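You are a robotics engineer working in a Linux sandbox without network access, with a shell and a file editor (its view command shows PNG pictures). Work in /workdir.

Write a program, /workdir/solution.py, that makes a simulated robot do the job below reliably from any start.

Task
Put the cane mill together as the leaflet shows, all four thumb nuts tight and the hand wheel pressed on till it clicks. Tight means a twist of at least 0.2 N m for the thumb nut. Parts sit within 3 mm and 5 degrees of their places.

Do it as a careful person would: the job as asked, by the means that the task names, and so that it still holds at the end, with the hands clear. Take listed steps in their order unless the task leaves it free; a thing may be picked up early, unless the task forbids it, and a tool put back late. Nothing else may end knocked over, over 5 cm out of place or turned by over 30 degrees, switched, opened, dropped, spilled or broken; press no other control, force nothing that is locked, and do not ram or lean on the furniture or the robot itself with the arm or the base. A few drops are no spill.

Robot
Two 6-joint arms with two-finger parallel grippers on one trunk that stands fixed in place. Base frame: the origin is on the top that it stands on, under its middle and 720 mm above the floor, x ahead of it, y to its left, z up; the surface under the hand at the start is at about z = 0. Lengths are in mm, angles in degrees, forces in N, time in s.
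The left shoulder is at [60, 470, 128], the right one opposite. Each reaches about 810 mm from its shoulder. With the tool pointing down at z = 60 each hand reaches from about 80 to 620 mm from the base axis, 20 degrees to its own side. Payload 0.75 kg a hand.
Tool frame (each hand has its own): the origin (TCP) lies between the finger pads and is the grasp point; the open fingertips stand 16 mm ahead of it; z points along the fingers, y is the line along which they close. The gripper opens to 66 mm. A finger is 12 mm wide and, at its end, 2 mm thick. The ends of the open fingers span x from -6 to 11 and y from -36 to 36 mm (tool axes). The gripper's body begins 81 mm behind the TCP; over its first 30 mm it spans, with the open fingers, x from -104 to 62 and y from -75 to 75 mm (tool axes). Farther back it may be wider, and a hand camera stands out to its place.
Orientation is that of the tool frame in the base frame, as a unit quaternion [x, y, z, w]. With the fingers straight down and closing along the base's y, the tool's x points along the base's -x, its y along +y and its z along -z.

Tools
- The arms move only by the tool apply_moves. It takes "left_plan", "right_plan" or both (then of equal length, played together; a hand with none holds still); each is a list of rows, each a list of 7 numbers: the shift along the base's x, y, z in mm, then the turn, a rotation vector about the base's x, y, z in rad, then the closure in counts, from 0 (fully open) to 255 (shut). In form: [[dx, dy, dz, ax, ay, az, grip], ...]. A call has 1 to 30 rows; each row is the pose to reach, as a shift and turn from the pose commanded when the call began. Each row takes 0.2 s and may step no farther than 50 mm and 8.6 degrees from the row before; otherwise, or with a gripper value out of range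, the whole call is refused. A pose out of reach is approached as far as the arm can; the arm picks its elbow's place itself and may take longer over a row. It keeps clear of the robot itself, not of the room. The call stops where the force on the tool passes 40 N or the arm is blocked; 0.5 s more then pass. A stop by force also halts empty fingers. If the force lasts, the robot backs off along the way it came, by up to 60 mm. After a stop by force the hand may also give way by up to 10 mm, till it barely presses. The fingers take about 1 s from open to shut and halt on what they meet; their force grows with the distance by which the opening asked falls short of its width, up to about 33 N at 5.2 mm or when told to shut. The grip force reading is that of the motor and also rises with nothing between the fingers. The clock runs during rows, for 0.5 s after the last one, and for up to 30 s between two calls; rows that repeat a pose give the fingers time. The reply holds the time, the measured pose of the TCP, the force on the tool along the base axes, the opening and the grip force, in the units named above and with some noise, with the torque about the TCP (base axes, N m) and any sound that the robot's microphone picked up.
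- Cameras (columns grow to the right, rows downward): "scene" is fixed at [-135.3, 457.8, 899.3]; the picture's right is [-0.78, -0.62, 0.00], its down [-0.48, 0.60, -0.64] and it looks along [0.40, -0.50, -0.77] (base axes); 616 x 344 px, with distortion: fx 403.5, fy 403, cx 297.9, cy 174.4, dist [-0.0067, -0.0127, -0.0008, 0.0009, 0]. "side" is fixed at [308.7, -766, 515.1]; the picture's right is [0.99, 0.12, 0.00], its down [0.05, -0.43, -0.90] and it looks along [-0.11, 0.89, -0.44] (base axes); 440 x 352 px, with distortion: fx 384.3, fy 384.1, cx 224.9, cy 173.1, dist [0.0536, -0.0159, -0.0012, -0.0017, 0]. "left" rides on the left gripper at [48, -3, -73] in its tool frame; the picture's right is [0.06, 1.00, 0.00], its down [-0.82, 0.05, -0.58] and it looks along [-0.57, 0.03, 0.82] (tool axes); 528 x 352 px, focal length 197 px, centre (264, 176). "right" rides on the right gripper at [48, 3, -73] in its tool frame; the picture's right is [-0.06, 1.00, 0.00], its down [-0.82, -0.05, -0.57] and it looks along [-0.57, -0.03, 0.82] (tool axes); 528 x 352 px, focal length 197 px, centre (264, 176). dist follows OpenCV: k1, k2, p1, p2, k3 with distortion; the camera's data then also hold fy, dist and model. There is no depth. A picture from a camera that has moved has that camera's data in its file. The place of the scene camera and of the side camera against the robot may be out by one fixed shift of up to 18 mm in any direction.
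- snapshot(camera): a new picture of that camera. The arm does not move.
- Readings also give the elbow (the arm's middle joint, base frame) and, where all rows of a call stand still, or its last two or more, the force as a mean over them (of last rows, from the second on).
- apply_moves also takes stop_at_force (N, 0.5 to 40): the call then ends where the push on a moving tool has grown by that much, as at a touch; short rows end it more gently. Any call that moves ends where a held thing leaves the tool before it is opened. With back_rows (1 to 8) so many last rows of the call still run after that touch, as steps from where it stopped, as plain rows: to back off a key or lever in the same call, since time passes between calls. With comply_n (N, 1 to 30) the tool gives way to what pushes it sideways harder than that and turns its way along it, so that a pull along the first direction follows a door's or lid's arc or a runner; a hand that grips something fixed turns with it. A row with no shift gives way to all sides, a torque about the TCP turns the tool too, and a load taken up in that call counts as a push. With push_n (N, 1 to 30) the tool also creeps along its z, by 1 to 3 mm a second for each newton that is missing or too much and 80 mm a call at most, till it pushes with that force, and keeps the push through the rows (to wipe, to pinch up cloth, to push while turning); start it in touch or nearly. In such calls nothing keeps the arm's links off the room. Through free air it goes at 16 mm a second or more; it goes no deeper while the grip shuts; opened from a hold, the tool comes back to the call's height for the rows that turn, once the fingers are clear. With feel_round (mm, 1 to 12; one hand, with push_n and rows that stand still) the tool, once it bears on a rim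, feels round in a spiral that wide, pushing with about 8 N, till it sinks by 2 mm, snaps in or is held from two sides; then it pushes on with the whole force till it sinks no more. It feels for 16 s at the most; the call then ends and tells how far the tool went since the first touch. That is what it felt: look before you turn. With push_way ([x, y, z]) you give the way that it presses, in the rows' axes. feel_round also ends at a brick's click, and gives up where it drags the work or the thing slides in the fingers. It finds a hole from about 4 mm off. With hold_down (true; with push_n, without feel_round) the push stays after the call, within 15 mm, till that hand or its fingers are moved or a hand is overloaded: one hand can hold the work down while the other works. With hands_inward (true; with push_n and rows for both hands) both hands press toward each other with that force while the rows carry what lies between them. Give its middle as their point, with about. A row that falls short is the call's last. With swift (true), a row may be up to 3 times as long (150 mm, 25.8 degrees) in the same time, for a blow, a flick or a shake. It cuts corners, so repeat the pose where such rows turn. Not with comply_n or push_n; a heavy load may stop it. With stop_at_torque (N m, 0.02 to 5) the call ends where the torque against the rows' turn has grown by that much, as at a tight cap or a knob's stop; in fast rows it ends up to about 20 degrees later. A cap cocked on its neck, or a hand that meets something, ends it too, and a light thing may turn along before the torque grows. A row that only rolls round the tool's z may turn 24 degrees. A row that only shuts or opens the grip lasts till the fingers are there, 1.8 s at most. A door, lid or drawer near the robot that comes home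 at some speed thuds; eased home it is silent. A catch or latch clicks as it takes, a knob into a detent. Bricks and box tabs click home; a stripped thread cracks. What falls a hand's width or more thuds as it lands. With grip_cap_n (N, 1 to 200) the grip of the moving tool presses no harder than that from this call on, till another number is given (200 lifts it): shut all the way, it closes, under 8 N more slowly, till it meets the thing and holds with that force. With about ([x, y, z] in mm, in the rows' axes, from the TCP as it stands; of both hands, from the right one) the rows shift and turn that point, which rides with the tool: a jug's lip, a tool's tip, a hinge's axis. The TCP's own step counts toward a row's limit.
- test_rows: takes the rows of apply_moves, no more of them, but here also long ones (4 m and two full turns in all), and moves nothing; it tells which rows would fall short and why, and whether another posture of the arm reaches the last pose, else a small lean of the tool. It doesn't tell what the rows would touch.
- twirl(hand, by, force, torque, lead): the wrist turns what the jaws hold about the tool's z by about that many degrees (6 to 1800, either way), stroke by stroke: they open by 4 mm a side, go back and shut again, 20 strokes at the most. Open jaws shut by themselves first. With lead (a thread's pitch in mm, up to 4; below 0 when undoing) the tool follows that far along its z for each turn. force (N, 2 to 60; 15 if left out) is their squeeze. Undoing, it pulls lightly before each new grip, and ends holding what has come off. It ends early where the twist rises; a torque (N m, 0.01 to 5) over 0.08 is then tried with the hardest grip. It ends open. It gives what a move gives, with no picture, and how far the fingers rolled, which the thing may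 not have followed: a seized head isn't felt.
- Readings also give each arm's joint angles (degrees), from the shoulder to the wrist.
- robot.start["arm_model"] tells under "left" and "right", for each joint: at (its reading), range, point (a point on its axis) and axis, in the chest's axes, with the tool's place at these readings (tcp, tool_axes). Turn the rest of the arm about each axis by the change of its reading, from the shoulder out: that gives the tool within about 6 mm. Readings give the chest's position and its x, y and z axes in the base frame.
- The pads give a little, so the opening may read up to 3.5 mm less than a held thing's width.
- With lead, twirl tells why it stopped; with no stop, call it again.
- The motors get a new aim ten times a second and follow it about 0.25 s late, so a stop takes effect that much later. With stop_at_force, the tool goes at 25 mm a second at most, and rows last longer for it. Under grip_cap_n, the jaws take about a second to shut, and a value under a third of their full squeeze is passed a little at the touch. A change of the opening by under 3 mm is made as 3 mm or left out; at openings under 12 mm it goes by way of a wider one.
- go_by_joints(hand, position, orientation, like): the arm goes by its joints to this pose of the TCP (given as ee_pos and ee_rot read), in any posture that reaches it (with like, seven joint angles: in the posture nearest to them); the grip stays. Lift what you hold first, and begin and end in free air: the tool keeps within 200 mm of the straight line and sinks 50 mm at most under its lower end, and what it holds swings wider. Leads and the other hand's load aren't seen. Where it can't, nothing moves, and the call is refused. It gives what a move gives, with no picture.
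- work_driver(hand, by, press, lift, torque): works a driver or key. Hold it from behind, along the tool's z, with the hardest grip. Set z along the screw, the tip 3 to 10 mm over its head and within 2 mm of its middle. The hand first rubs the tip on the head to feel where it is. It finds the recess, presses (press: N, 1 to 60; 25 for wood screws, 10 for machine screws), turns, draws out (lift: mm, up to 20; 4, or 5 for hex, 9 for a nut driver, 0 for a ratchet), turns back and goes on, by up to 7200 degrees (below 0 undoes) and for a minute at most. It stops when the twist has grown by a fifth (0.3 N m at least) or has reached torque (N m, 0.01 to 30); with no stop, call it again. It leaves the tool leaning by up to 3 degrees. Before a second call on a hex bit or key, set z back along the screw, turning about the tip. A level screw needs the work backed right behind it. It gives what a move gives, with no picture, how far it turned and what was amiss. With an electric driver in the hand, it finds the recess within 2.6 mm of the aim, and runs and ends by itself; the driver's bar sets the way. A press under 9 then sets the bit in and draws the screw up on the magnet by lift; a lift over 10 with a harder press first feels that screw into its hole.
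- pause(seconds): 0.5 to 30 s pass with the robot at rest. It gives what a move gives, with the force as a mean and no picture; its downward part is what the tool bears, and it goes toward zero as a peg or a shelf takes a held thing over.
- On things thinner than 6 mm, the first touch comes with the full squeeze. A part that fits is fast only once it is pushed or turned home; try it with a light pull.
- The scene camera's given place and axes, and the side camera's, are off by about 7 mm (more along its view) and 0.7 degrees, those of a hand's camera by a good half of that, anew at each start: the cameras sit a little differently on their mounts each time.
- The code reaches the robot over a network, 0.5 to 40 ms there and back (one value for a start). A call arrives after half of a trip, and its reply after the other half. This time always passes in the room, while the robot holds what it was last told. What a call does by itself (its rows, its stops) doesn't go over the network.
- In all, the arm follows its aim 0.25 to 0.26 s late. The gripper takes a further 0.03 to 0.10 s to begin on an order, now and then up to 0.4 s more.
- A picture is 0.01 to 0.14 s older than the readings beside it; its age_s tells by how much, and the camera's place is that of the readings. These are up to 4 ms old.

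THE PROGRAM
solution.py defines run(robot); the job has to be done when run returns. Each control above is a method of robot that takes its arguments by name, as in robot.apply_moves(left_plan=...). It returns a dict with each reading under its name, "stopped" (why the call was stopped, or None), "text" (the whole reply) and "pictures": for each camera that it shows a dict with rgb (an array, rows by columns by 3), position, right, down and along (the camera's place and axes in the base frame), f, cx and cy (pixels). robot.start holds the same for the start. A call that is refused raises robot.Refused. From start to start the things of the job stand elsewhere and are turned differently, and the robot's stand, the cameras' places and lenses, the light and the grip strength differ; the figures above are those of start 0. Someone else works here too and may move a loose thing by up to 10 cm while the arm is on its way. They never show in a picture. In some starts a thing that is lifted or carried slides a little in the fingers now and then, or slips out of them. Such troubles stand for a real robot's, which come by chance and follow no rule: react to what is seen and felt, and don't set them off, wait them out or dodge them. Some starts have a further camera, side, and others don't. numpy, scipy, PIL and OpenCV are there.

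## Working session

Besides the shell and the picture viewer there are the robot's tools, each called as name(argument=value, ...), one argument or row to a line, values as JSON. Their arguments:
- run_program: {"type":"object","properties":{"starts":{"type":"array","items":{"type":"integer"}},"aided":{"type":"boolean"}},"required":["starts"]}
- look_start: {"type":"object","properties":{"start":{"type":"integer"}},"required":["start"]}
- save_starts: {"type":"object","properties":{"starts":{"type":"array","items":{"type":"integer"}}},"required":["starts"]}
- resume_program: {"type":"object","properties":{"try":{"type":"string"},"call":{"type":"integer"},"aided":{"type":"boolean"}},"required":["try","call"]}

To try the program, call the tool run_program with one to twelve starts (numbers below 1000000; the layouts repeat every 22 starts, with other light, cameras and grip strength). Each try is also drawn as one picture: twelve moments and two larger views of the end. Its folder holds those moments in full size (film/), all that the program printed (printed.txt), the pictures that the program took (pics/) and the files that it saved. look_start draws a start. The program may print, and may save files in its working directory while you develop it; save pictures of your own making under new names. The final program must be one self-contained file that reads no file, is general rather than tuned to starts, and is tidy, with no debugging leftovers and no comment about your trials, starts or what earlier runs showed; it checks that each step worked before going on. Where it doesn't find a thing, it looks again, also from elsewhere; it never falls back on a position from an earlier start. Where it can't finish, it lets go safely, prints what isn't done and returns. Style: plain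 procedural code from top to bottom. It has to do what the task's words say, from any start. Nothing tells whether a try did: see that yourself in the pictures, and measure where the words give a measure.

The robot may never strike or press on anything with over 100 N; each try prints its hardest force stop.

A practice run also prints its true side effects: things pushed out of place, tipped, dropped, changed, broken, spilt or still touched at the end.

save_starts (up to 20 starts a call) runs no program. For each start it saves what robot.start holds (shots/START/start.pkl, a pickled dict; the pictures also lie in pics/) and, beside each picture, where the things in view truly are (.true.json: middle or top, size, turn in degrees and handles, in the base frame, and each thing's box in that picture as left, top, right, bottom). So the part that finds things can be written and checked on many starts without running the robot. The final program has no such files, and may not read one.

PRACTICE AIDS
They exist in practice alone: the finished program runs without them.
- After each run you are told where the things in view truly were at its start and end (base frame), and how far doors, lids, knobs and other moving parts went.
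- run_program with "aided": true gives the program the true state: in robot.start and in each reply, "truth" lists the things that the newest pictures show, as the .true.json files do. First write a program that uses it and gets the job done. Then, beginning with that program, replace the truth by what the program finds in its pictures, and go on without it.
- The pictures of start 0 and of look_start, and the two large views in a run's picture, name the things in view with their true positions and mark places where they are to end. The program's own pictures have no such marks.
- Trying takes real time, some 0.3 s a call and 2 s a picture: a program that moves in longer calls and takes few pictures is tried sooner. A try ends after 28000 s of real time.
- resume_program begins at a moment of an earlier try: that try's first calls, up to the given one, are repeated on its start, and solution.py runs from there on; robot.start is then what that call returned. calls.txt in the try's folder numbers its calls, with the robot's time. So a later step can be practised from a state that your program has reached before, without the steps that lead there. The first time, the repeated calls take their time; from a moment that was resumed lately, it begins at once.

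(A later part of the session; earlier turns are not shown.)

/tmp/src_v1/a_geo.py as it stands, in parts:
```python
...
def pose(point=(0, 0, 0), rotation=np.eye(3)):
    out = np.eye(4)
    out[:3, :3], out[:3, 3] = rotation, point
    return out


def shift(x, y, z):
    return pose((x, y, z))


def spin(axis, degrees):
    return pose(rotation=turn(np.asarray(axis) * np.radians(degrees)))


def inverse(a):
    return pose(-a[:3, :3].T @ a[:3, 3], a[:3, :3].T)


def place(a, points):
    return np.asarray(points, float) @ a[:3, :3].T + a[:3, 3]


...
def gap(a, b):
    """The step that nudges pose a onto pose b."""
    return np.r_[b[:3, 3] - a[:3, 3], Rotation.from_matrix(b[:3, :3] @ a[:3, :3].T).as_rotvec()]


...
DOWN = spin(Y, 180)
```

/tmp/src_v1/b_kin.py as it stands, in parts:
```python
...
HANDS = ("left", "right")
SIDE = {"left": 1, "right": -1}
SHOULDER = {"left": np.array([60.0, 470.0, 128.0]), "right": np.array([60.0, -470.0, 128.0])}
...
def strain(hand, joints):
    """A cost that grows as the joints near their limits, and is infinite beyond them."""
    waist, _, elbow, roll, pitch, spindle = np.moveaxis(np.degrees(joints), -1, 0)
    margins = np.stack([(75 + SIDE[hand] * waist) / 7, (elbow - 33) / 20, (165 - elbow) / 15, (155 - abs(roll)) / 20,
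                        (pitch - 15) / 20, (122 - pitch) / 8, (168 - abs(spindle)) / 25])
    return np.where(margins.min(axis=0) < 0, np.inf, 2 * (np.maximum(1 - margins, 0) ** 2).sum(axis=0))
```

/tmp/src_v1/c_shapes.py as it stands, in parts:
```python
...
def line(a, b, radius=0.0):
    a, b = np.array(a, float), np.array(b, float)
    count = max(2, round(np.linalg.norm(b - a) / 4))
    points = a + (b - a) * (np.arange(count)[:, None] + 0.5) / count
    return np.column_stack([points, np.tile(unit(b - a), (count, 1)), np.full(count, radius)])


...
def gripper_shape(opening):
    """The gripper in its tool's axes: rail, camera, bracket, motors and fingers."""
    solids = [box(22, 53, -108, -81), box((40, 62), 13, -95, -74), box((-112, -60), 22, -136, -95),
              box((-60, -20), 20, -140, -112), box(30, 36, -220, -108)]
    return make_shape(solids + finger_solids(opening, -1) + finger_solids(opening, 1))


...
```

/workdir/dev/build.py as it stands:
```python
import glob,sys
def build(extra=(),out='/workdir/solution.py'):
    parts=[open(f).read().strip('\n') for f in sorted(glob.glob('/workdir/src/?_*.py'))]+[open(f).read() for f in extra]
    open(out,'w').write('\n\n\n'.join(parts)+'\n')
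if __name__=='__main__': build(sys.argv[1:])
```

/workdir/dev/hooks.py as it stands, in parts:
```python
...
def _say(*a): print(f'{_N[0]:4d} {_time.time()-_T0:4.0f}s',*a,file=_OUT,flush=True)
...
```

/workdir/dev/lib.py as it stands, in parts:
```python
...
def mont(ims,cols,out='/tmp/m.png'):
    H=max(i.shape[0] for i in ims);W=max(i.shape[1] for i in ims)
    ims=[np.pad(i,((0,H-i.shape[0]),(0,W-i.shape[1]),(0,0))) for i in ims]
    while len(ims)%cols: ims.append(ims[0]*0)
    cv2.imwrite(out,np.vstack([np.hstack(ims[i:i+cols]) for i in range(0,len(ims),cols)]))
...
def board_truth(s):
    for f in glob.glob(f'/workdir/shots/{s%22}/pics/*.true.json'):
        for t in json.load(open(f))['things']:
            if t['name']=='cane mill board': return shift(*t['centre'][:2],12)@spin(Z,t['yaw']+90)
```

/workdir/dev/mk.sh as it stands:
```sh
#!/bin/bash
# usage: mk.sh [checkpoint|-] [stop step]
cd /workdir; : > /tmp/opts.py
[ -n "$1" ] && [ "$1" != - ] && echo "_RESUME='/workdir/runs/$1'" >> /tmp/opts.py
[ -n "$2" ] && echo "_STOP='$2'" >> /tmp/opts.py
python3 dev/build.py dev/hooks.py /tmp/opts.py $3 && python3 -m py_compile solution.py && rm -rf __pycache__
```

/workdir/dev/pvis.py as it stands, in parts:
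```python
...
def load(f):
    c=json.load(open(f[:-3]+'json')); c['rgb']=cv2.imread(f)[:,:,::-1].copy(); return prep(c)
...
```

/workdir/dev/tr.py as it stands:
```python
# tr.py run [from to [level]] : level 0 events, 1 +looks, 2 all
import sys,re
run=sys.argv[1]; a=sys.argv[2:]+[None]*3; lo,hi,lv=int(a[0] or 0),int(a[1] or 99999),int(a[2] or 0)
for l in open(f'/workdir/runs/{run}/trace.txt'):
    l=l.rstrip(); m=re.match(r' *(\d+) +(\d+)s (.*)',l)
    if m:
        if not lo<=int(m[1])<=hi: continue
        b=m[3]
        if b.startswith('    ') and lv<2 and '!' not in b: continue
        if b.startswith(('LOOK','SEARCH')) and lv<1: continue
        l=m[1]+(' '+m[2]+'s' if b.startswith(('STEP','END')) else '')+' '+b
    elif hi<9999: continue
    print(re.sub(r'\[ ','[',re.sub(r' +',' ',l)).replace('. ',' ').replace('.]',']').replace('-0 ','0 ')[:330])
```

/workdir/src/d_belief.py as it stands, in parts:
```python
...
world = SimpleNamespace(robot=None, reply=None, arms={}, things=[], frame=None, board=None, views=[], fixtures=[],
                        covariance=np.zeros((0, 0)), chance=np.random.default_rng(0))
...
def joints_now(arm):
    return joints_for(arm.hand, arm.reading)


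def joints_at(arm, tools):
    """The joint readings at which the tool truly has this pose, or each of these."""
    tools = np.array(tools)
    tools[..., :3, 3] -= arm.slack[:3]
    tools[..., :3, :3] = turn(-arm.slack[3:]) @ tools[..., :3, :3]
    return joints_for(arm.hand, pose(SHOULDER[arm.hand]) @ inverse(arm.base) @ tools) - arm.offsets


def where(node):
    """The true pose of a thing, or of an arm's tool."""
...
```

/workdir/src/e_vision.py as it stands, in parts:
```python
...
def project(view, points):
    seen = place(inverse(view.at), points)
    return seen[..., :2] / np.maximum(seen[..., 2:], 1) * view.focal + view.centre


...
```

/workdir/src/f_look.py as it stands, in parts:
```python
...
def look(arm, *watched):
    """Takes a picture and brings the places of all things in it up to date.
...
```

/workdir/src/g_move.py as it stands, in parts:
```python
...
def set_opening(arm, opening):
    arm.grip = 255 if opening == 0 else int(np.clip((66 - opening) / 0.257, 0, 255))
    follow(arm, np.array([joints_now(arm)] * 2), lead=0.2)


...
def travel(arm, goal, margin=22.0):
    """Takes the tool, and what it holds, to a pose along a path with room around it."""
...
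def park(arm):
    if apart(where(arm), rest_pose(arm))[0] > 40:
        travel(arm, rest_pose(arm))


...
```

```bash
cd /workdir && cat /tmp/mem.txt | head -8; python3 dev/tr.py 028_start1 44 62 2 | cut -c1-170;  python3 dev/tr.py 028_start2 52 66 2 | cut -c1-150; python3 dev/tr.py 028_start6 52 72 2 | cut -c1-150
```

```text
15 | avail 3626
15 14 4 3 173 14 4 3 172 14 4 3 174 14 4 3 172 14 4 3 151 14 4 3 131 | avail 2911
15 14 4 3 235 14 4 3 235 14 4 3 242 14 4 3 236 14 4 3 236 14 4 3 233 | avail 2482
15 14 4 3 259 14 4 3 272 14 4 3 242 14 4 3 253 14 4 3 255 14 4 3 258 | avail 2375
15 14 4 3 259 14 14 4 3 271 14 | avail 3170
15 14 | avail 3623
44 LOOK l pa+74* sh+60 lo+59 pa[30.4 160.5 46 ] t[0.5 -1.1] y-0.7
44 PICK_UP 22.4s None pan left cost 7.1 grip 0.0 z[0 0 -57.3] goal [257.1 -8 32.2] slip [1.4 0.4 -0.3 0 -0.5 -0.1]
45 l 21 [-24.5 -164.9 126.3] F [-1 2 0] w 2.0 pa[1.4 -8.6 181.9] t[-0.2 0.9] y-0.5
46 LOOK l fr+59 bo+79 nu+83 nu+81 pa+78* lo+69 pa[1.2 -8.1 182.7] t[-0.3 -1.1] y-1.0
47 l 2 [2.1 9.8 -11 ] F [3 -10 3] w 2.0 pa[3.2 -0.2 159 ] t[0.4 -1.3] y0.3
48 l 1 [-5.1 0.4 10.7] F [2 -5 0] w 2.0 pa[1.5 0.8 169.4] t[0.2 0.1] y0.4
49 LOOK l fr+69 bo+77 nu+80 nu+78 pa+77* lo+65 pa[2.1 0.9 167 ] t[0.2 0.1] y0.5
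50 l 8 [-2.5 1.8 -104 ] F [1 -2 2] w 2.0 pa[-1.6 4.8 77.2] t[0 -0.2] y-0.2
51 l 4 [3 1.2 -41.5] F [-1 -4 17] w 2.2 pa[-1.3 2.4 46.1] t[-0.4 0.2] y-0.3
52 l 2 [0.3 1.5 -21 ] F [-2 -1 38] w 2.2 pa[-0.5 1 46.7] t[-1 0.7] y-1.1
53 l 2 [2.2 -6.4 -11.8] F [-1 2 1] w 2.1 pa[-0.6 1.3 46.6] t[-1 0.6] y-1.1 ! stopped in row 2 (left hand): the force on the tool passed its limit at 45 N (the readings ar
53 TROUBLE stopped in row 2 (left hand): the force on the tool passed its limit at 45 N (the readings are from after the stop)
54 l 1 [0.6 -2.8 16.8] F [0 0 -7] w 2.2 pa[-1 1.3 51.7] t[-0.8 0.2] y-1.0 ! stops so far: 1, the hardest at 45 N
55 l 2 [-0.4 -0.6 14.6] F [1 -4 -11] w 2.8 pa[-1.2 1.7 55.4] t[-0.6 0 ] y-0.9 ! stops so far: 1, the hardest at 45 N
56 l 3 [-0.9 0.1 35.5] F [1 0 -4] w 2.0 pa[1.2 -1.5 103.1] t[-1.4 1.5] y-1.4 ! stops so far: 1, the hardest at 45 N
57 l 3 [-0.8 -1.4 34.8] F [1 1 -5] w 2.1 pa[1.6 -3 137.6] t[-1.5 1.9] y-1.0 ! stops so far: 1, the hardest at 45 N
58 l 3 [-0.8 -0.9 24.1] F [-3 10 -5] w 2.0 pa[0.8 -4.7 172.8] t[-1.3 1.5] y-1.3 ! stops so far: 1, the hardest at 45 N
59 l 1 [0.2 4.9 19.8] F [-1 3 -4] w 2.0 pa[-0.2 -2.1 184.9] t[-1.1 1.1] y-1.3 ! stops so far: 1, the hardest at 45 N
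60 l 2 [4.8 -3.3 -12.3] F [-4 9 -5] w 2.0 pa[0.9 -2.4 181 ] t[-0.2 0.6] y-0.0 ! stops so far: 1, the hardest at 45 N
61 LOOK l fr+64 bo+75 nu+82 nu+83 lo+70 pa[0.5 -2.8 181.1] t[-0.4 0.6] y-0.2
61 TROUBLE the pan isn't seen where it should be
62 l 2 [-1.1 5 2.2] F [2 -5 2] w 2.0 pa[-0.1 -1.5 180.4] t[0 0.4] y-0.1 ! stops so far: 1, the hardest at 45 N
52 l 8 [-4 4.6 -112.4] F [-2 3 14] w 2.0 pa[-1.5 2.6 90.7] t[-1.8 1.5] y-0.2
53 l 4 [2 2.5 -52.6] F [-1 3 3] w 2.0 pa[0.3 -0.6 89.4] t[-2.6 2 ] y0.6 ! stopped in row 4 (left hand): the force on the tool passed its limit at 47 N
53 TROUBLE stopped in row 4 (left hand): the force on the tool passed its limit at 47 N (the readings are from after the stop)
54 l 1 [0.9 -1.5 18.5] F [0 -2 -4] w 2.0 pa[-0.3 0.3 94.3] t[-2.4 1.9] y0.3 ! stops so far: 1, the hardest at 47 N
55 l 2 [0.4 -0.3 13.2] F [1 -1 -4] w 2.0 pa[0.8 -1.2 108.8] t[-2.7 2.1] y0.4 ! stops so far: 1, the hardest at 47 N
56 l 3 [1.1 1.3 27.9] F [1 1 -3] w 2.0 pa[1.3 -1.3 136.9] t[-2.7 2.1] y0.3 ! stops so far: 1, the hardest at 47 N
57 l 3 [-0.6 -3.3 21.6] F [-6 9 -5] w 2.0 pa[1.8 -4.9 170.8] t[-2.6 2.7] y1.0 ! stops so far: 1, the hardest at 47 N
58 l 1 [-2.7 1.5 25 ] F [-3 6 -4] w 2.0 pa[2.7 -3.8 188.9] t[-3.3 3.1] y1.1 ! stops so far: 1, the hardest at 47 N
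59 l 2 [5.9 0.3 -23.3] F [-8 10 -6] w 2.0 pa[4.1 -2.2 175.6] t[-0.3 -0.1] y0.2 ! stops so far: 1, the hardest at 47 N
60 LOOK l fr+78 bo+83 nu+67 pa+76* pa[4.2 -2.6 175.8] t[-0.3 1.2] y-0.3
61 l 1 [-7.7 1.2 0.6] F [7 -10 4] w 2.0 pa[2.1 -2.9 168.9] t[0.1 0.2] y0.0 ! stops so far: 1, the hardest at 47 N
62 l 1 [-2 2.9 1.7] F [9 -13 3] w 2.0 pa[-0.9 -0.9 169 ] t[0.1 0 ] y0.0 ! stops so far: 1, the hardest at 47 N
63 LOOK l fr+79 bo+82 nu+69 pa+80* pa[-1 -0.5 168.8] t[0.1 -1.3] y0.6
64 l 8 [4.4 3.6 -107.2] F [0 -2 16] w 2.0 pa[-0.1 0.1 91.4] t[-1.6 1.5] y0.3 ! stops so far: 1, the hardest at 47 N
65 l 4 [-1.5 2.9 -52.9] F [0 2 0] w 2.0 pa[2.6 -1.6 88.6] t[-3 2.4] y0.5 ! stopped in row 4 (left hand): the force on the tool passed its limit at 54 
65 TROUBLE stopped in row 4 (left hand): the force on the tool passed its limit at 54 N (the readings are from after the stop)
66 l 1 [0.8 -1.6 18.6] F [-1 4 -3] w 2.0 pa[2.7 -2.1 99.2] t[-3 2.3] y0.3 ! stops so far: 2, the hardest at 54 N
52 l 4 [0.1 0.1 -42.7] F [2 -7 5] w 2.2 pa[-1.6 1.3 43.3] t[-0.1 0.7] y0.0
53 l 2 [2.2 -2.4 -15.4] F [-3 4 18] w 2.2 pa[-1.3 0.8 36.9] t[-0.1 0.4] y-0.2
54 l 1 [-0.2 3 -15.2] F [-2 2 32] w 2.2 pa[-1.1 0.8 36 ] t[0 0.5] y-0.2
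55 l 1 [1.8 -2.9 -9.2] F [1 0 4] w 2.2 pa[-0.6 0.8 35.3] t[0 0.3] y-0.2 ! stopped in row 1 (left hand): the force on the tool passed its limit at 40 N
55 TROUBLE stopped in row 1 (left hand): the force on the tool passed its limit at 40 N (the readings are from after the stop)
56 l 1 [0.5 -3 16.6] F [-1 7 -15] w 2.2 pa[-0.7 0.8 37.8] t[0 0.1] y-0.2 ! stops so far: 1, the hardest at 40 N
57 l 2 [0.2 0.4 15.5] F [0 2 -14] w 2.4 pa[-1.3 2.7 42.6] t[0.4 -0.7] y-0.4 ! stops so far: 1, the hardest at 40 N
58 l 4 [-2.1 -1.7 37.2] F [1 0 -22] w 4.1 pa[-2.8 2.6 68.4] t[0.9 -1.6] y-0.5 ! stops so far: 1, the hardest at 40 N
59 l 4 [2.5 -1.5 48.1] F [-1 6 -7] w 2.2 pa[3.9 -2.1 138.2] t[-1.2 1.9] y0.5 ! stops so far: 1, the hardest at 40 N
60 l 2 [-3 -1.3 17.2] F [-3 10 -5] w 2.0 pa[1.5 -6.5 168.8] t[-0.4 3.4] y0.5 ! stops so far: 1, the hardest at 40 N
61 l 2 [-0.9 3.1 16.1] F [-3 12 -6] w 2.0 pa[-0.4 -5 185.2] t[-0.2 1.5] y-0.2 ! stops so far: 1, the hardest at 40 N
62 l 2 [3.9 6.6 -6.8] F [0 2 0] w 2.0 pa[0.6 -2.3 183.3] t[-0.4 0.5] y-0.2 ! stops so far: 1, the hardest at 40 N
63 LOOK l fr+72 bo+77 nu+79 nu+79 nu+73 pa+76* pa[2.9 -4.1 184 ] t[-0.3 1.3] y0.7
64 l 2 [-7.7 4.1 -6.1] F [5 -13 3] w 2.0 pa[-0.1 0 167.3] t[0.3 -0.6] y-0.0 ! stops so far: 1, the hardest at 40 N
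65 l 1 [0 0.2 2.9] F [4 -13 4] w 2.0 pa[0.3 0.2 171.5] t[-0.1 0.1] y-0.1 ! stops so far: 1, the hardest at 40 N
66 LOOK l fr+75 bo+79 nu+81 nu+80 nu+75 pa+76* pa[0 0.1 170.9] t[-0.2 0 ] y-0.2
67 l 8 [4.7 1.3 -103.8] F [0 -1 3] w 2.0 pa[-1.3 3.3 78.6] t[0 -0.2] y-0.2 ! stops so far: 1, the hardest at 40 N
68 l 4 [0.3 0.9 -41.7] F [0 -6 3] w 2.2 pa[-0.7 0.2 40.2] t[-0.1 0.4] y-0.2 ! stops so far: 1, the hardest at 40 N
69 l 2 [-0.3 3.2 -18.5] F [1 -5 22] w 2.2 pa[-0.6 0 39.4] t[-0.4 1.2] y-0.1 ! stops so far: 1, the hardest at 40 N
70 l 2 [1.8 -3.9 -9.3] F [-4 13 26] w 2.2 pa[-0.5 -0.2 37 ] t[-0.2 0.7] y0.2 ! stops so far: 1, the hardest at 40 N
71 l 1 [-1.1 5.5 -16.3] F [0 0 4] w 2.2 pa[-0.1 -0.6 36.3] t[-0.2 0.7] y0.1 ! stopped in row 1 (left hand): the force on the tool passed its limit at 
71 TROUBLE stopped in row 1 (left hand): the force on the tool passed its limit at 40 N (the readings are from after the stop)
72 l 1 [0.5 -3 16.5] F [-1 2 -14] w 2.2 pa[-0.3 -0.2 37.7] t[-0.2 0.6] y0.1 ! stops so far: 2, the hardest at 40 N
```

```bash
cd /workdir && for s in 1 2 3 5 6; do python3 dev/tr.py 028_start$s 0 60 0 | grep -E "PICK|TROUB" | head -2 | cut -c1-160; done; python3 dev/tr.py 017_start0 0 62 2 | grep -A12 "PICK_UP" | head -14 | cut -c1-140; ls runs/028_start2/film | tail -4; python3 - <<'E'
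import cv2,glob,numpy as np
ims=[]
for s in (2,5,6):
    fs=sorted(glob.glob(f'/workdir/runs/028_start{s}/film/*'))
    im=cv2.imread(f'/workdir/runs/028_start{s}/film.png'); ims.append(cv2.resize(im[600:,:],None,fx=1,fy=1))
cv2.imwrite('/tmp/m.png',np.vstack(ims))
E
```

```text
44 PICK_UP 22.4s None pan left cost 7.1 grip 0.0 z[0 0 -57.3] goal [257.1 -8 32.2] slip [1.4 0.4 -0.3 0 -0.5 -0.1]
53 TROUBLE stopped in row 2 (left hand): the force on the tool passed its limit at 45 N (the readings are from after the stop)
45 PICK_UP 20.9s None pan left cost 5.1 grip 0.0 z[0 -0.1 -57.3] goal [258.4 25.9 32 ] slip [1.1 0.2 -1.8 0.2 0.3 0.1]
53 TROUBLE stopped in row 4 (left hand): the force on the tool passed its limit at 47 N (the readings are from after the stop)
44 PICK_UP 20.8s None pan left cost 6.8 grip 0.0 z[0.1 -0.1 -57.3] goal [255.9 9.1 31.9] slip [0.4 0.5 -0.6 0 -1.1 0.1]
53 TROUBLE stopped in row 2 (left hand): the force on the tool passed its limit at 45 N (the readings are from after the stop)
44 PICK_UP 20.0s None pan left cost 4.3 grip 0.0 z[0.1 -0.1 -57.3] goal [254 32.2 32.1] slip [0.1 0.4 -1.3 0 0.5 -0.3]
56 TROUBLE stopped in row 1 (left hand): the force on the tool passed its limit at 45 N (the readings are from after the stop)
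44 PICK_UP 21.9s None pan left cost 6.1 grip 0.0 z[0.1 -0.1 -57.3] goal [257 11.8 31.7] slip [1.9 0.6 -2.8 0 1.3 -0.2]
55 TROUBLE stopped in row 1 (left hand): the force on the tool passed its limit at 40 N (the readings are from after the stop)
43 PICK_UP 11.6s True pan left cost 5.8 grip 0.0 z[0.1 0 -57.3] goal [270.1 1.2 31.8] slip [0.2 0.1 -1.2 0.9 4.1 0.3]
44 l 22 [-42.1 -159.5 121.2] F [-2 7 -3] w 2.1 pa[2.6 -7.6 175.1] t[-0.3 0 ] y0.2
45 LOOK l fr+66 bo+79 nu+79 nu+80 nu+72 pa+68* pa[2.7 -8.4 175.7] t[-0.5 -0.1] y-0.1
46 l 1 [1 10.4 -5.5] F [4 -14 3] w 2.1 pa[0.2 -4.3 158.1] t[0.5 -0.9] y-0.3
47 l 1 [-0.1 4.5 9.8] F [3 -13 2] w 2.1 pa[0 1.8 167.7] t[-0.1 0.2] y0.0
48 l 1 [-4.4 -4.3 -6.5] F [-3 11 -5] w 2.1 pa[-0.5 2.9 171.1] t[0 -0] y0.2
49 l 1 [0.6 -3.5 -2.6] F [-4 10 -4] w 2.1 pa[0.2 0.9 168.2] t[0.1 0 ] y0.2
50 LOOK l fr+63 bo+80 nu+79 nu+74 nu+72 pa+70* pa[0 0.9 167.8] t[0 -0.1] y0.2
51 l 1 [-2 4.1 1.3] F [5 -14 3] w 2.1 pa[-0.7 0.7 159.9] t[0.1 -0.1] y-0.3
52 l 1 [2.9 -2.5 -6.5] F [-3 9 -5] w 2.1 pa[-0.8 1.1 161.3] t[0.1 -0.1] y0.0
53 l 2 [1.5 3.6 -6 ] F [4 -13 2] w 2.1 pa[-0.7 2.5 147.1] t[0.1 -0.3] y0.1
54 l 1 [-0.4 -5.5 -7.9] F [-4 10 -4] w 2.1 pa[-0.4 0.1 147.8] t[0 0.3] y-0.1
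55 l 2 [0 2.7 -21.5] F [1 -3 2] w 2.1 pa[-0.5 1.1 130.4] t[0.1 -0.3] y-0.1
08_139s.png
09_156s.png
10_165s.png
11_183s.png
```

View /tmp/m.png

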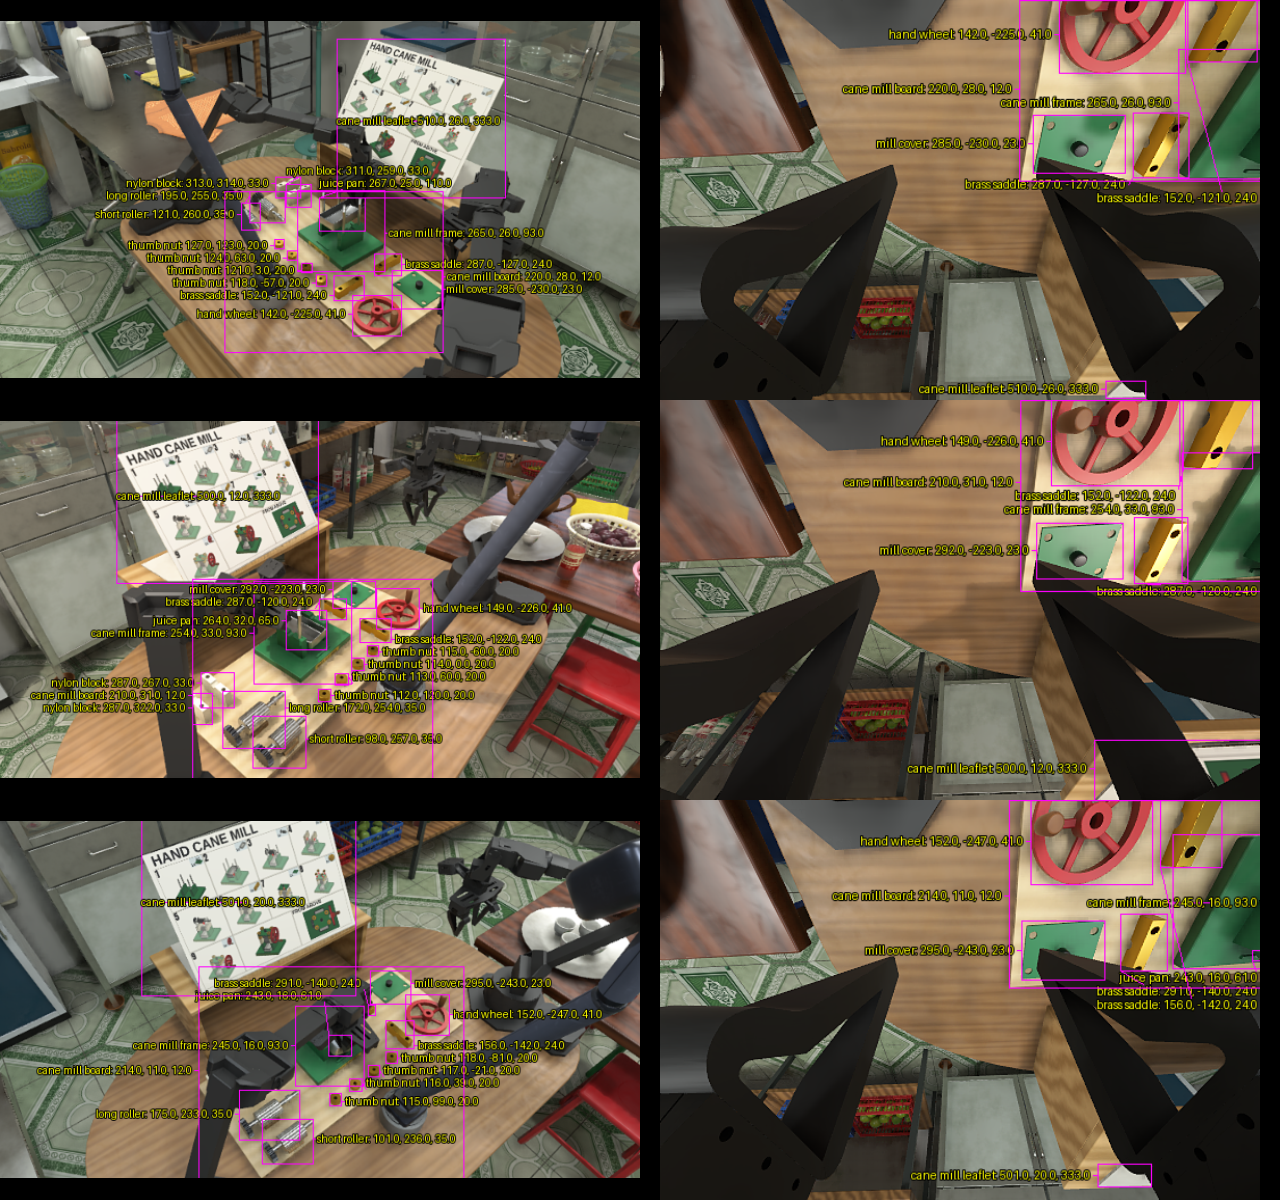

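```bash
cd /workdir && cat > /tmp/x7.py <<'E'
def assemble():
    L,R=world.arms['left'],world.arms['right']
    set_opening(L,66); set_opening(R,0)
    out=[]
    def shot():
        v=look(L); out.append((v.at,v.focal,v.centre,v.rgb,where(R),R.opening,joints_now(R)))
    # left camera looks at the right gripper from the side, and from below/ahead
    travel(L,shift(200,-20,400)@spin(X,100)@spin(Z,0)@shift(0,0,0)@spin(Z,90) if 0 else best(L,[shift(230,-10,400)@spin(X,90)@spin(Z,a) for a in range(0,360,30)]))
    for yaw in (0,90,180,270):
        g=shift(230,-150,310)@spin(Z,yaw)@DOWN
        if np.isfinite(strain('right',joints_at(R,g))): travel(R,g); shot()
    park(R)
    for a in (0,90):
        g=best(R,[shift(230,-70,400)@spin(X,-90)@spin(Z,a+b) for b in (0,180)]); travel(R,g); shot()
    _pickle.dump(out,open('grip.pkl','wb'))
def best(arm,gs): return min(gs,key=lambda g:strain(arm.hand,joints_at(arm,g)))
E
dev/mk.sh 020_start0/cp358.pkl "" /tmp/x7.py
```

```text
(no output)
```

resume_program(
  try="020_start0",
  call=358,
)

```text
start 0: the program ran to its end; ended at 539 s after 20 calls; force stops 0; side effects: none; picture: runs/029_start0/film.png
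truly, at the start (base frame, mm): cane mill frame middle [266.0, -3.0, 93.0], turned -94.0 degrees; short roller middle [127.0, 234.0, 35.0], turned -4.0 degrees; long roller middle [201.0, 227.0, 35.0], turned -4.0 degrees; juice pan middle [307.0, 155.0, 24.0], turned -94.0 degrees; nylon block middle [321.0, 284.0, 33.0], turned -94.0 degrees; brass saddle middle [286.0, -157.0, 24.0], turned -94.0 degrees; nylon block middle [317.0, 229.0, 33.0], turned -94.0 degrees; brass saddle middle [152.0, -148.0, 24.0], turned -94.0 degrees; mill cover middle [283.0, -260.0, 23.0], turned -94.0 degrees; thumb nut middle [131.0, 96.0, 20.0], turned -94.0 degrees; thumb nut middle [127.0, 36.0, 20.0], turned -94.0 degrees; thumb nut middle [123.0, -24.0, 20.0], turned -94.0 degrees; thumb nut middle [119.0, -84.0, 20.0], turned -94.0 degrees; hand wheel middle [140.0, -252.0, 41.0], turned -94.0 degrees; cane mill leaflet middle [497.0, 23.0, 333.0], turned -88.0 degrees; cane mill board middle [222.0, 0.0, 12.0], turned -94.0 degrees
truly, at the end (base frame, mm): cane mill frame middle [266.0, -3.0, 93.0], turned -94.0 degrees; short roller middle [267.0, 2.0, 86.0], turned -4.0 degrees; long roller middle [266.0, -8.0, 128.0], turned -4.0 degrees; juice pan middle [267.0, -2.0, 44.0], turned -93.0 degrees; nylon block middle [268.0, 38.0, 108.0], turned -94.0 degrees; brass saddle middle [269.0, 38.0, 141.0], turned -94.0 degrees; nylon block middle [263.0, -42.0, 108.0], turned -94.0 degrees; brass saddle middle [263.0, -42.0, 141.0], turned -94.0 degrees; mill cover middle [266.0, -4.0, 164.0], turned -94.0 degrees; thumb nut middle [131.0, 96.0, 20.0], turned -94.0 degrees; thumb nut middle [127.0, 36.0, 20.0], turned -94.0 degrees; thumb nut middle [123.0, -24.0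, 20.0], turned -94.0 degrees; thumb nut middle [119.0, -83.0, 20.0], turned -94.0 degrees; hand wheel middle [140.0, -252.0, 41.0], turned -94.0 degrees; cane mill leaflet middle [497.0, 23.0, 333.0], turned -88.0 degrees; cane mill board middle [222.0, 0.0, 12.0], turned -94.0 degrees
```

```bash
cd /workdir && python3 dev/tr.py 029_start0 0 9999 0 | cut -c1-200; cat > dev/t10.py <<'E'
from lib import *
out=pickle.load(open('/workdir/runs/029_start0/grip.pkl','rb')); ims=[]
for at,f,c,rgb,T,op,q in out:
    v=SimpleNamespace(at=at,focal=f,centre=c); sc=3
    g=(255*(rgb/255.)**0.5).astype('u1')
    im=cv2.resize(g[:,:,::-1],None,fx=sc,fy=sc,interpolation=cv2.INTER_CUBIC)
    for P in gripper_shape(0).pieces:
        h=cv2.convexHull((((project(v,place(T,P))+.5)*sc-.5)).round().astype('i4')); cv2.polylines(im,[h],True,(255,0,255),1,cv2.LINE_AA)
    m=((project(v,place(T,[0,0,-90]))+.5)*sc).astype(int); im=np.pad(im,((300,300),(300,300),(0,0)))[m[1]+50:m[1]+550,m[0]+50:m[0]+550]
    ims.append(im)
mont(ims,3)
E
cd dev && python3 t10.py
```

```text
378 25s END
```

View /tmp/m.png

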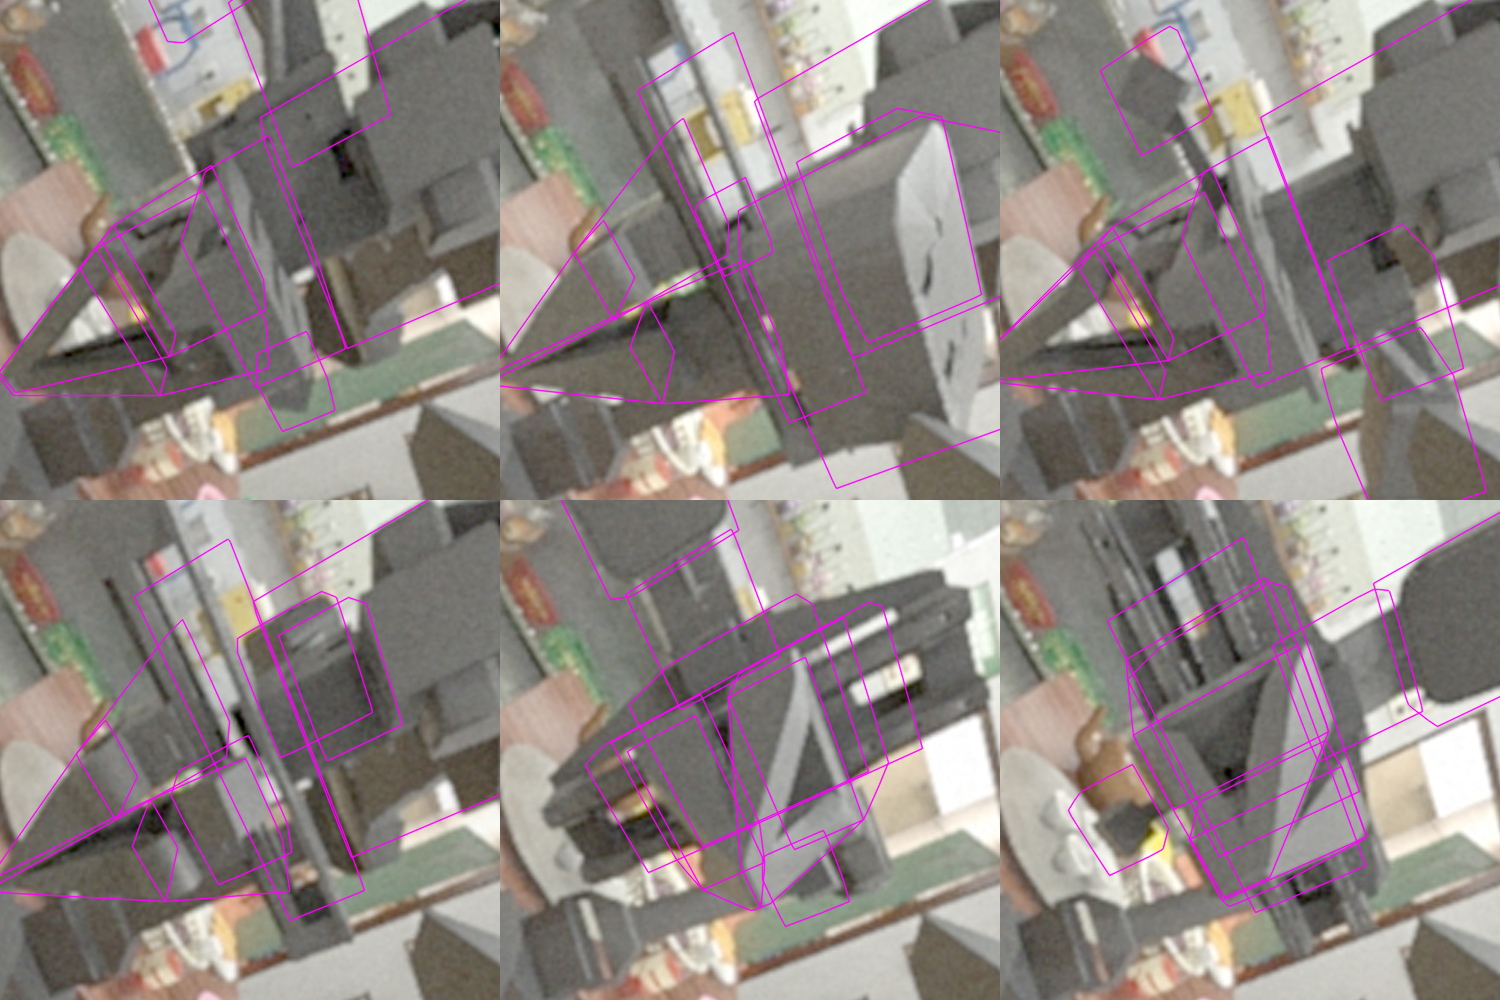

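```bash
cd /workdir/dev && cat > t10.py <<'E'
from lib import *
out=pickle.load(open('/workdir/runs/029_start0/grip.pkl','rb')); ims=[]
def warp(i,fn,us,vs,label):
    at,f,c,rgb,T,op,q=out[i]; v=SimpleNamespace(at=at,focal=f,centre=c); k=3
    U,V=np.meshgrid(np.arange(us[0],us[1],1/k),np.arange(vs[0],vs[1],1/k))
    P=project(v,place(T,fn(U,V))).astype('f4')
    im=cv2.remap((255*(rgb/255.)**0.5).astype('u1')[:,:,::-1],P,None,cv2.INTER_CUBIC).copy()
    for u in range(-200,200,20):
        if us[0]<=u<us[1]: cv2.line(im,((u-us[0])*k,0),((u-us[0])*k,2000),(0,255,255),1); cv2.putText(im,str(u),((u-us[0])*k+2,12),0,.4,(0,0,255),1)
        if vs[0]<=u<vs[1]: cv2.line(im,(0,(u-vs[0])*k),(2000,(u-vs[0])*k),(0,255,255),1); cv2.putText(im,str(u),(2,(u-vs[0])*k-2),0,.4,(0,0,255),1)
    cv2.putText(im,label,(200,im.shape[0]-8),0,.6,(255,0,0),2); print(i,place(inverse(T),at[:3,3])); return im
ims.append(warp(4,lambda U,V:np.stack([V,U,-92+0*U],-1),(-90,90),(-115,65),'y / x at z-92'))
ims.append(warp(5,lambda U,V:np.stack([V,U,-92+0*U],-1),(-90,90),(-115,65),'y / x at z-92'))
ims.append(warp(0,lambda U,V:np.stack([V,0*U,U],-1),(-180,0),(-115,65),'z / x at y0'))
ims.append(warp(2,lambda U,V:np.stack([V,0*U,U],-1),(-180,0),(-115,65),'z / x at y0'))
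ims.append(warp(1,lambda U,V:np.stack([0*U,V,U],-1),(-180,0),(-90,90),'z / y at x0'))
ims.append(warp(3,lambda U,V:np.stack([0*U,V,U],-1),(-180,0),(-90,90),'z / y at x0'))
mont(ims,3)
E
python3 t10.py
```

```text
4 [-45.31  23.36 130.51]
5 [-16.12 -46.85 123.87]
0 [ -49.69  205.35 -112.33]
2 [  47.11 -203.89 -108.38]
1 [-205.57  -44.63 -103.86]
3 [ 205.91   47.34 -109.41]
```

View /tmp/m.png

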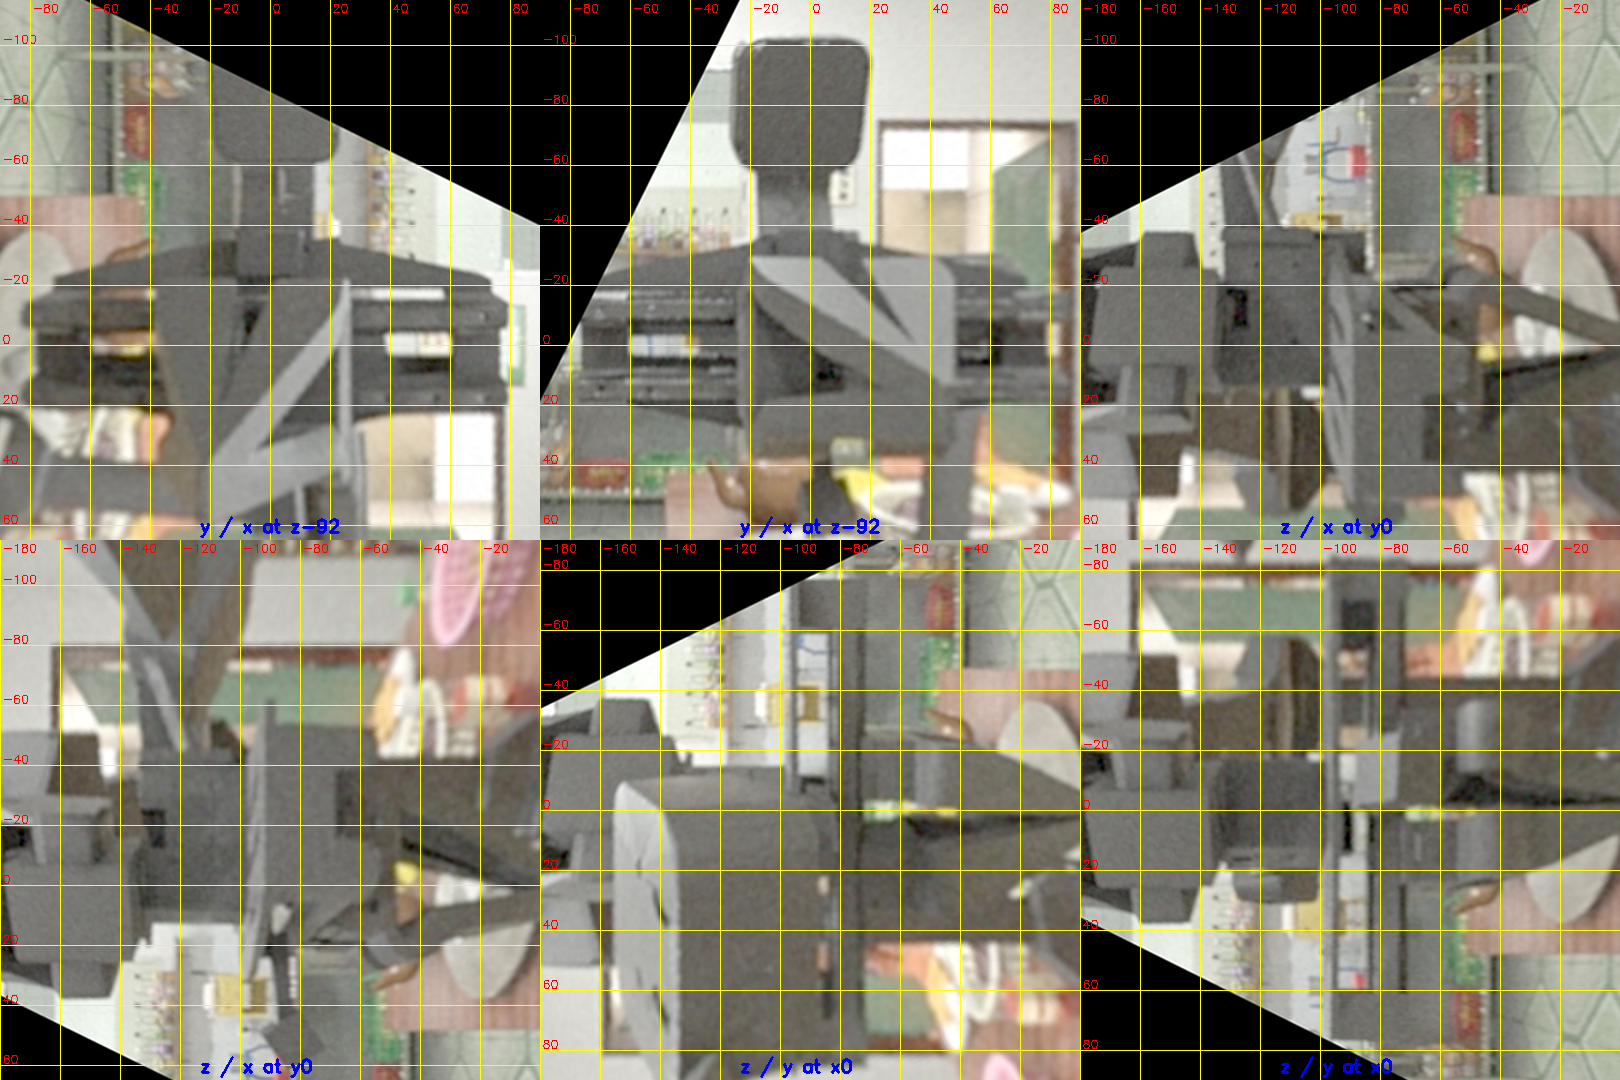

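```bash
cd /workdir/dev && python3 - <<'E'
from lib import *
s=pickle.load(open('/workdir/shots/0/start.pkl','rb'))
for h in HANDS: print(h,[(j['at'],j['range']) for j in s['arm_model'][h]['joints']] if 'joints' in s['arm_model'][h] else s['arm_model'][h].keys())
for st in (0,1,2,3,4,5,6,7,9,10,11,12,13,14,16,17,18,19):
    B=board_truth(st); F=B@shift(45,0,0); p=place(F,[-57.3,0,0])
    lf=[t for f in glob.glob(f'/workdir/shots/{st}/pics/*.true.json') for t in json.load(open(f))['things'] if 'leaflet' in t['name']][0]
    print(st,F[:2,3].round(),[round(float(np.degrees(np.arctan2(*(p-SHOULDER[h])[1::-1]))),1) for h in HANDS],lf['centre'],lf['yaw'],lf['size'])
E
```

```text
left dict_keys(['at', 'range', 'point', 'axis', 'slides', 'tcp', 'tool_axes'])
right dict_keys(['at', 'range', 'point', 'axis', 'slides', 'tcp', 'tool_axes'])
0 [267.  -3.] [-72.3, 72.4] [497.0, 23.0, 333.0] -88.0 [420.0, 193.0, 265.0]
1 [254.  -4.] [-74.0, 73.6] [502.0, -3.0, 333.0] -93.0 [420.0, 193.0, 265.0]
2 [265.  26.] [-71.5, 73.5] [510.0, 26.0, 333.0] -90.0 [420.0, 193.0, 265.0]
3 [260.   9.] [-72.9, 73.3] [511.0, 37.0, 333.0] -90.0 [420.0, 193.0, 265.0]
4 [259. -30.] [-74.2, 72.1] [496.0, 18.0, 333.0] -90.0 [420.0, 193.0, 265.0]
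5 [255.  32.] [-72.6, 74.6] [500.0, 12.0, 333.0] -88.0 [420.0, 193.0, 265.0]
6 [259.  12.] [-72.9, 73.6] [501.0, 20.0, 333.0] -93.0 [420.0, 193.0, 265.0]
7 [267. -32.] [-73.4, 71.1] [499.0, 24.0, 333.0] -87.0 [420.0, 193.0, 265.0]
9 [262. -13.] [-73.4, 72.3] [492.0, 31.0, 333.0] -91.0 [420.0, 193.0, 265.0]
10 [268.  29.] [-71.2, 73.1] [510.0, 16.0, 333.0] -89.0 [420.0, 193.0, 265.0]Traceback (most recent call last):
  File "<stdin>", line 5, in <module>
ValueError: matmul: Input operand 0 does not have enough dimensions (has 0, gufunc core with signature (n?,k),(k,m?)->(n?,m?) requires 1)
```

```bash
cd /workdir/dev && python3 - <<'E'
from lib import *
s=pickle.load(open('/workdir/shots/0/start.pkl','rb'))
for h in HANDS: print(h,s['arm_model'][h]['range'])
E
cd ..; for s in 1 2 3 4 5 6; do python3 - <<E
import pickle,glob,sys
sys.path.insert(0,'/workdir/dev')
from lib import *
f=sorted(glob.glob('/workdir/runs/028_start$s/cp*.pkl'))[0]
keep=pickle.load(open(f,'rb'))[0]; vars(world).update(keep)
print($s,f[-9:],where(world.frame)[:3,3],[np.degrees(a.offsets).round(1).tolist() for a in world.arms.values()], np.degrees(joints_at(world.arms['left'],where(world.frame)@shift(-57,0,43)@spin(Z,90)@DOWN)).round(1))
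E
done
```

```text
left [[-175.0, 175.0], [-104.0, 70.0], [0.0, 0.0], [2.0, 178.0], [-175.0, 175.0], [-105.0, 126.0], [-175.0, 175.0]]
right [[-175.0, 175.0], [-104.0, 70.0], [0.0, 0.0], [2.0, 178.0], [-175.0, 175.0], [-105.0, 126.0], [-175.0, 175.0]]
1 /cp33.pkl [257.14  -7.96  12.66] [[-0.8, 0.1, -0.5, 1.1, -2.0, 1.4], [-0.3, 0.4, -0.2, -1.7, 1.9, 0.1]] [ -72.7   32.8   75.4   -0.9   74.3 -166. ]
2 /cp32.pkl [258.44  25.87  12.52] [[-0.6, -0.2, 0.0, 1.4, 1.4, -2.4], [0.2, -0.3, 0.4, -0.9, 1.4, -0.9]] [ -71.5   26.3   86.6   -1.4   65.7 -156.9]
3 /cp33.pkl [255.88   9.13  12.44] [[-0.7, 0.3, 0.2, 3.3, 1.5, -1.0], [0.7, 0.4, -0.4, -2.9, 1.5, -1.5]] [ -72.2   29.4   80.    -3.9   68.4 -165.9]
4 /cp33.pkl [256.97 -29.61  12.47] [[0.3, -0.2, -0.0, -0.9, 1.7, 0.8], [0.5, -0.1, -0.3, -0.4, -0.1, 1.2]] [ -75.1   38.    66.9    1.5   73.8 -167.2]
5 /cp33.pkl [253.99  32.17  12.55] [[-0.3, 0.2, -0.5, 1.3, 1.3, -1.5], [-0.2, 0.1, 0.2, 0.7, 0.1, 0.6]] [ -72.4   25.3   88.1   -1.3   65.4 -162. ]
6 /cp33.pkl [257.02  11.82  12.19] [[-0.7, -0.5, 0.7, 3.3, 0.7, -2.0], [1.8, 0.2, -0.3, -6.5, -0.4, 1.8]] [ -72.2   29.2   81.7   -3.1   68.1 -162.4]
```

```bash
cd /workdir && cat > /tmp/x7.py <<'E'
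def assemble():
    for h in HANDS:
        arm=world.arms[h]; S=SIDE[h]
        travel(arm,shift(200,S*150,250)@spin(Z,-S*90)@DOWN)
        for R,z in ((500,55),(350,250),(540,150)):
            res=[]
            for w in (74,75,76,77,78,79,80,82,85):
                g=pose(SHOULDER[h]*[1,1,0]+[R*np.cos(np.radians(w)),-S*R*np.sin(np.radians(w)),z],arm.reading[:3,:3])
                t=world.robot.test_rows(**{h+'_plan':[[*gap(arm.reading,g),0]]})['text']
                res.append((w,t))
            bad=[(w,t) for w,t in res if t!=res[0][1]]
            _say(h,R,z,res[0][1][:60],'|',[w for w,_ in bad],bad[0][1][:260] if bad else '')
        park(arm)
E
dev/mk.sh 020_start0/cp358.pkl "" /tmp/x7.py
```

```text
(no output)
```

resume_program(
  try="020_start0",
  call=358,
)

```text
start 0: the program ran to its end; ended at 506 s after 60 calls; force stops 0; side effects: none; picture: runs/030_start0/film.png
truly, at the start (base frame, mm): cane mill frame middle [266.0, -3.0, 93.0], turned -94.0 degrees; short roller middle [127.0, 234.0, 35.0], turned -4.0 degrees; long roller middle [201.0, 227.0, 35.0], turned -4.0 degrees; juice pan middle [307.0, 155.0, 24.0], turned -94.0 degrees; nylon block middle [321.0, 284.0, 33.0], turned -94.0 degrees; brass saddle middle [286.0, -157.0, 24.0], turned -94.0 degrees; nylon block middle [317.0, 229.0, 33.0], turned -94.0 degrees; brass saddle middle [152.0, -148.0, 24.0], turned -94.0 degrees; mill cover middle [283.0, -260.0, 23.0], turned -94.0 degrees; thumb nut middle [131.0, 96.0, 20.0], turned -94.0 degrees; thumb nut middle [127.0, 36.0, 20.0], turned -94.0 degrees; thumb nut middle [123.0, -24.0, 20.0], turned -94.0 degrees; thumb nut middle [119.0, -84.0, 20.0], turned -94.0 degrees; hand wheel middle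 [140.0, -252.0, 41.0], turned -94.0 degrees; cane mill leaflet middle [497.0, 23.0, 333.0], turned -88.0 degrees; cane mill board middle [222.0, 0.0, 12.0], turned -94.0 degrees
truly, at the end (base frame, mm): cane mill frame middle [266.0, -3.0, 93.0], turned -94.0 degrees; short roller middle [267.0, 2.0, 86.0], turned -4.0 degrees; long roller middle [266.0, -8.0, 128.0], turned -4.0 degrees; juice pan middle [267.0, -2.0, 44.0], turned -93.0 degrees; nylon block middle [268.0, 38.0, 108.0], turned -94.0 degrees; brass saddle middle [269.0, 38.0, 141.0], turned -94.0 degrees; nylon block middle [263.0, -42.0, 108.0], turned -94.0 degrees; brass saddle middle [263.0, -42.0, 141.0], turned -94.0 degrees; mill cover middle [266.0, -4.0, 164.0], turned -94.0 degrees; thumb nut middle [131.0, 96.0, 20.0], turned -94.0 degrees; thumb nut middle [127.0, 36.0, 20.0], turned -94.0 degrees; thumb nut middle [123.0, -24.0, 20.0], turned -94.0 degrees; thumb nut middle [119.0, -83.0, 20.0], turned -94.0 degrees; hand wheel middle [140.0, -252.0, 41.0], turned -94.0 degrees; cane mill board middle [222.0, 0.0, 12.0], turned -94.0 degrees
```

```bash
cd /workdir && cat runs/030_start0/trace.txt | grep -v "      " | cut -c1-420
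```

```text
 359    1s     go_by l 1 [0. 0. 0.] F [0 0 2] w 27.5  [210.7 379.2 230.6]   
 360    2s     go_by r 1 [0. 0. 0.] F [1 1 3] w 29.2  [ 208.9 -379.1  242.4]   
 361    4s left 500 55 every row is in reach | [77, 78, 79, 80, 82, 85] left hand would fall short: row 1 (row 1: the arm would meet the robot's body; short by 11.0 mm and 0.0 degrees; another posture of the arm reaches the last pose)
 361    4s left 350 250 every row is in reach | [78, 79, 80, 82, 85] left hand would fall short: row 1 (row 1: the arm would meet the robot's body; short by 6.0 mm and 0.0 degrees; no clear posture reaches the last pose from here; it does with the tool turned by [-1.0, 15.0, 0.0] degrees about the base axes)
 361    5s left 540 150 every row is in reach | [77, 78, 79, 80, 82, 85] left hand would fall short: row 1 (row 1: the arm would meet the robot's body; short by 10.0 mm and 0.0 degrees; another posture of the arm reaches the last pose)
 363    9s right 500 55 every row is in reach | [75, 76, 77, 78, 79, 80, 82, 85] right hand would fall short: row 1 (row 1: the arm would meet the robot's body; short by 35.0 mm and 0.0 degrees; no clear posture reaches the last pose from here; it does with the tool turned by [0.0, 15.0, -1.0] degrees about the base axes)
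 363   10s right 350 250 right hand would fall short: row 1 (row 1: the arm would mee | [75, 76, 77, 78, 79, 80, 82, 85] right hand would fall short: row 1 (row 1: the arm would meet the robot's body; short by 10.0 mm and 0.0 degrees; no clear posture reaches the last pose from here; it does with the tool turned by [-11.0, 10.0, -2.0] degrees about the base axes)
 363   10s right 540 150 every row is in reach | [75, 76, 77, 78, 79, 80, 82, 85] right hand would fall short: row 1 (row 1: the arm would meet the robot's body; short by 23.0 mm and 0.0 degrees; no clear posture reaches the last pose from here; it does with the tool turned by [15.0, 1.0, 1.0] degrees about the base axes)
 364   12s END
```

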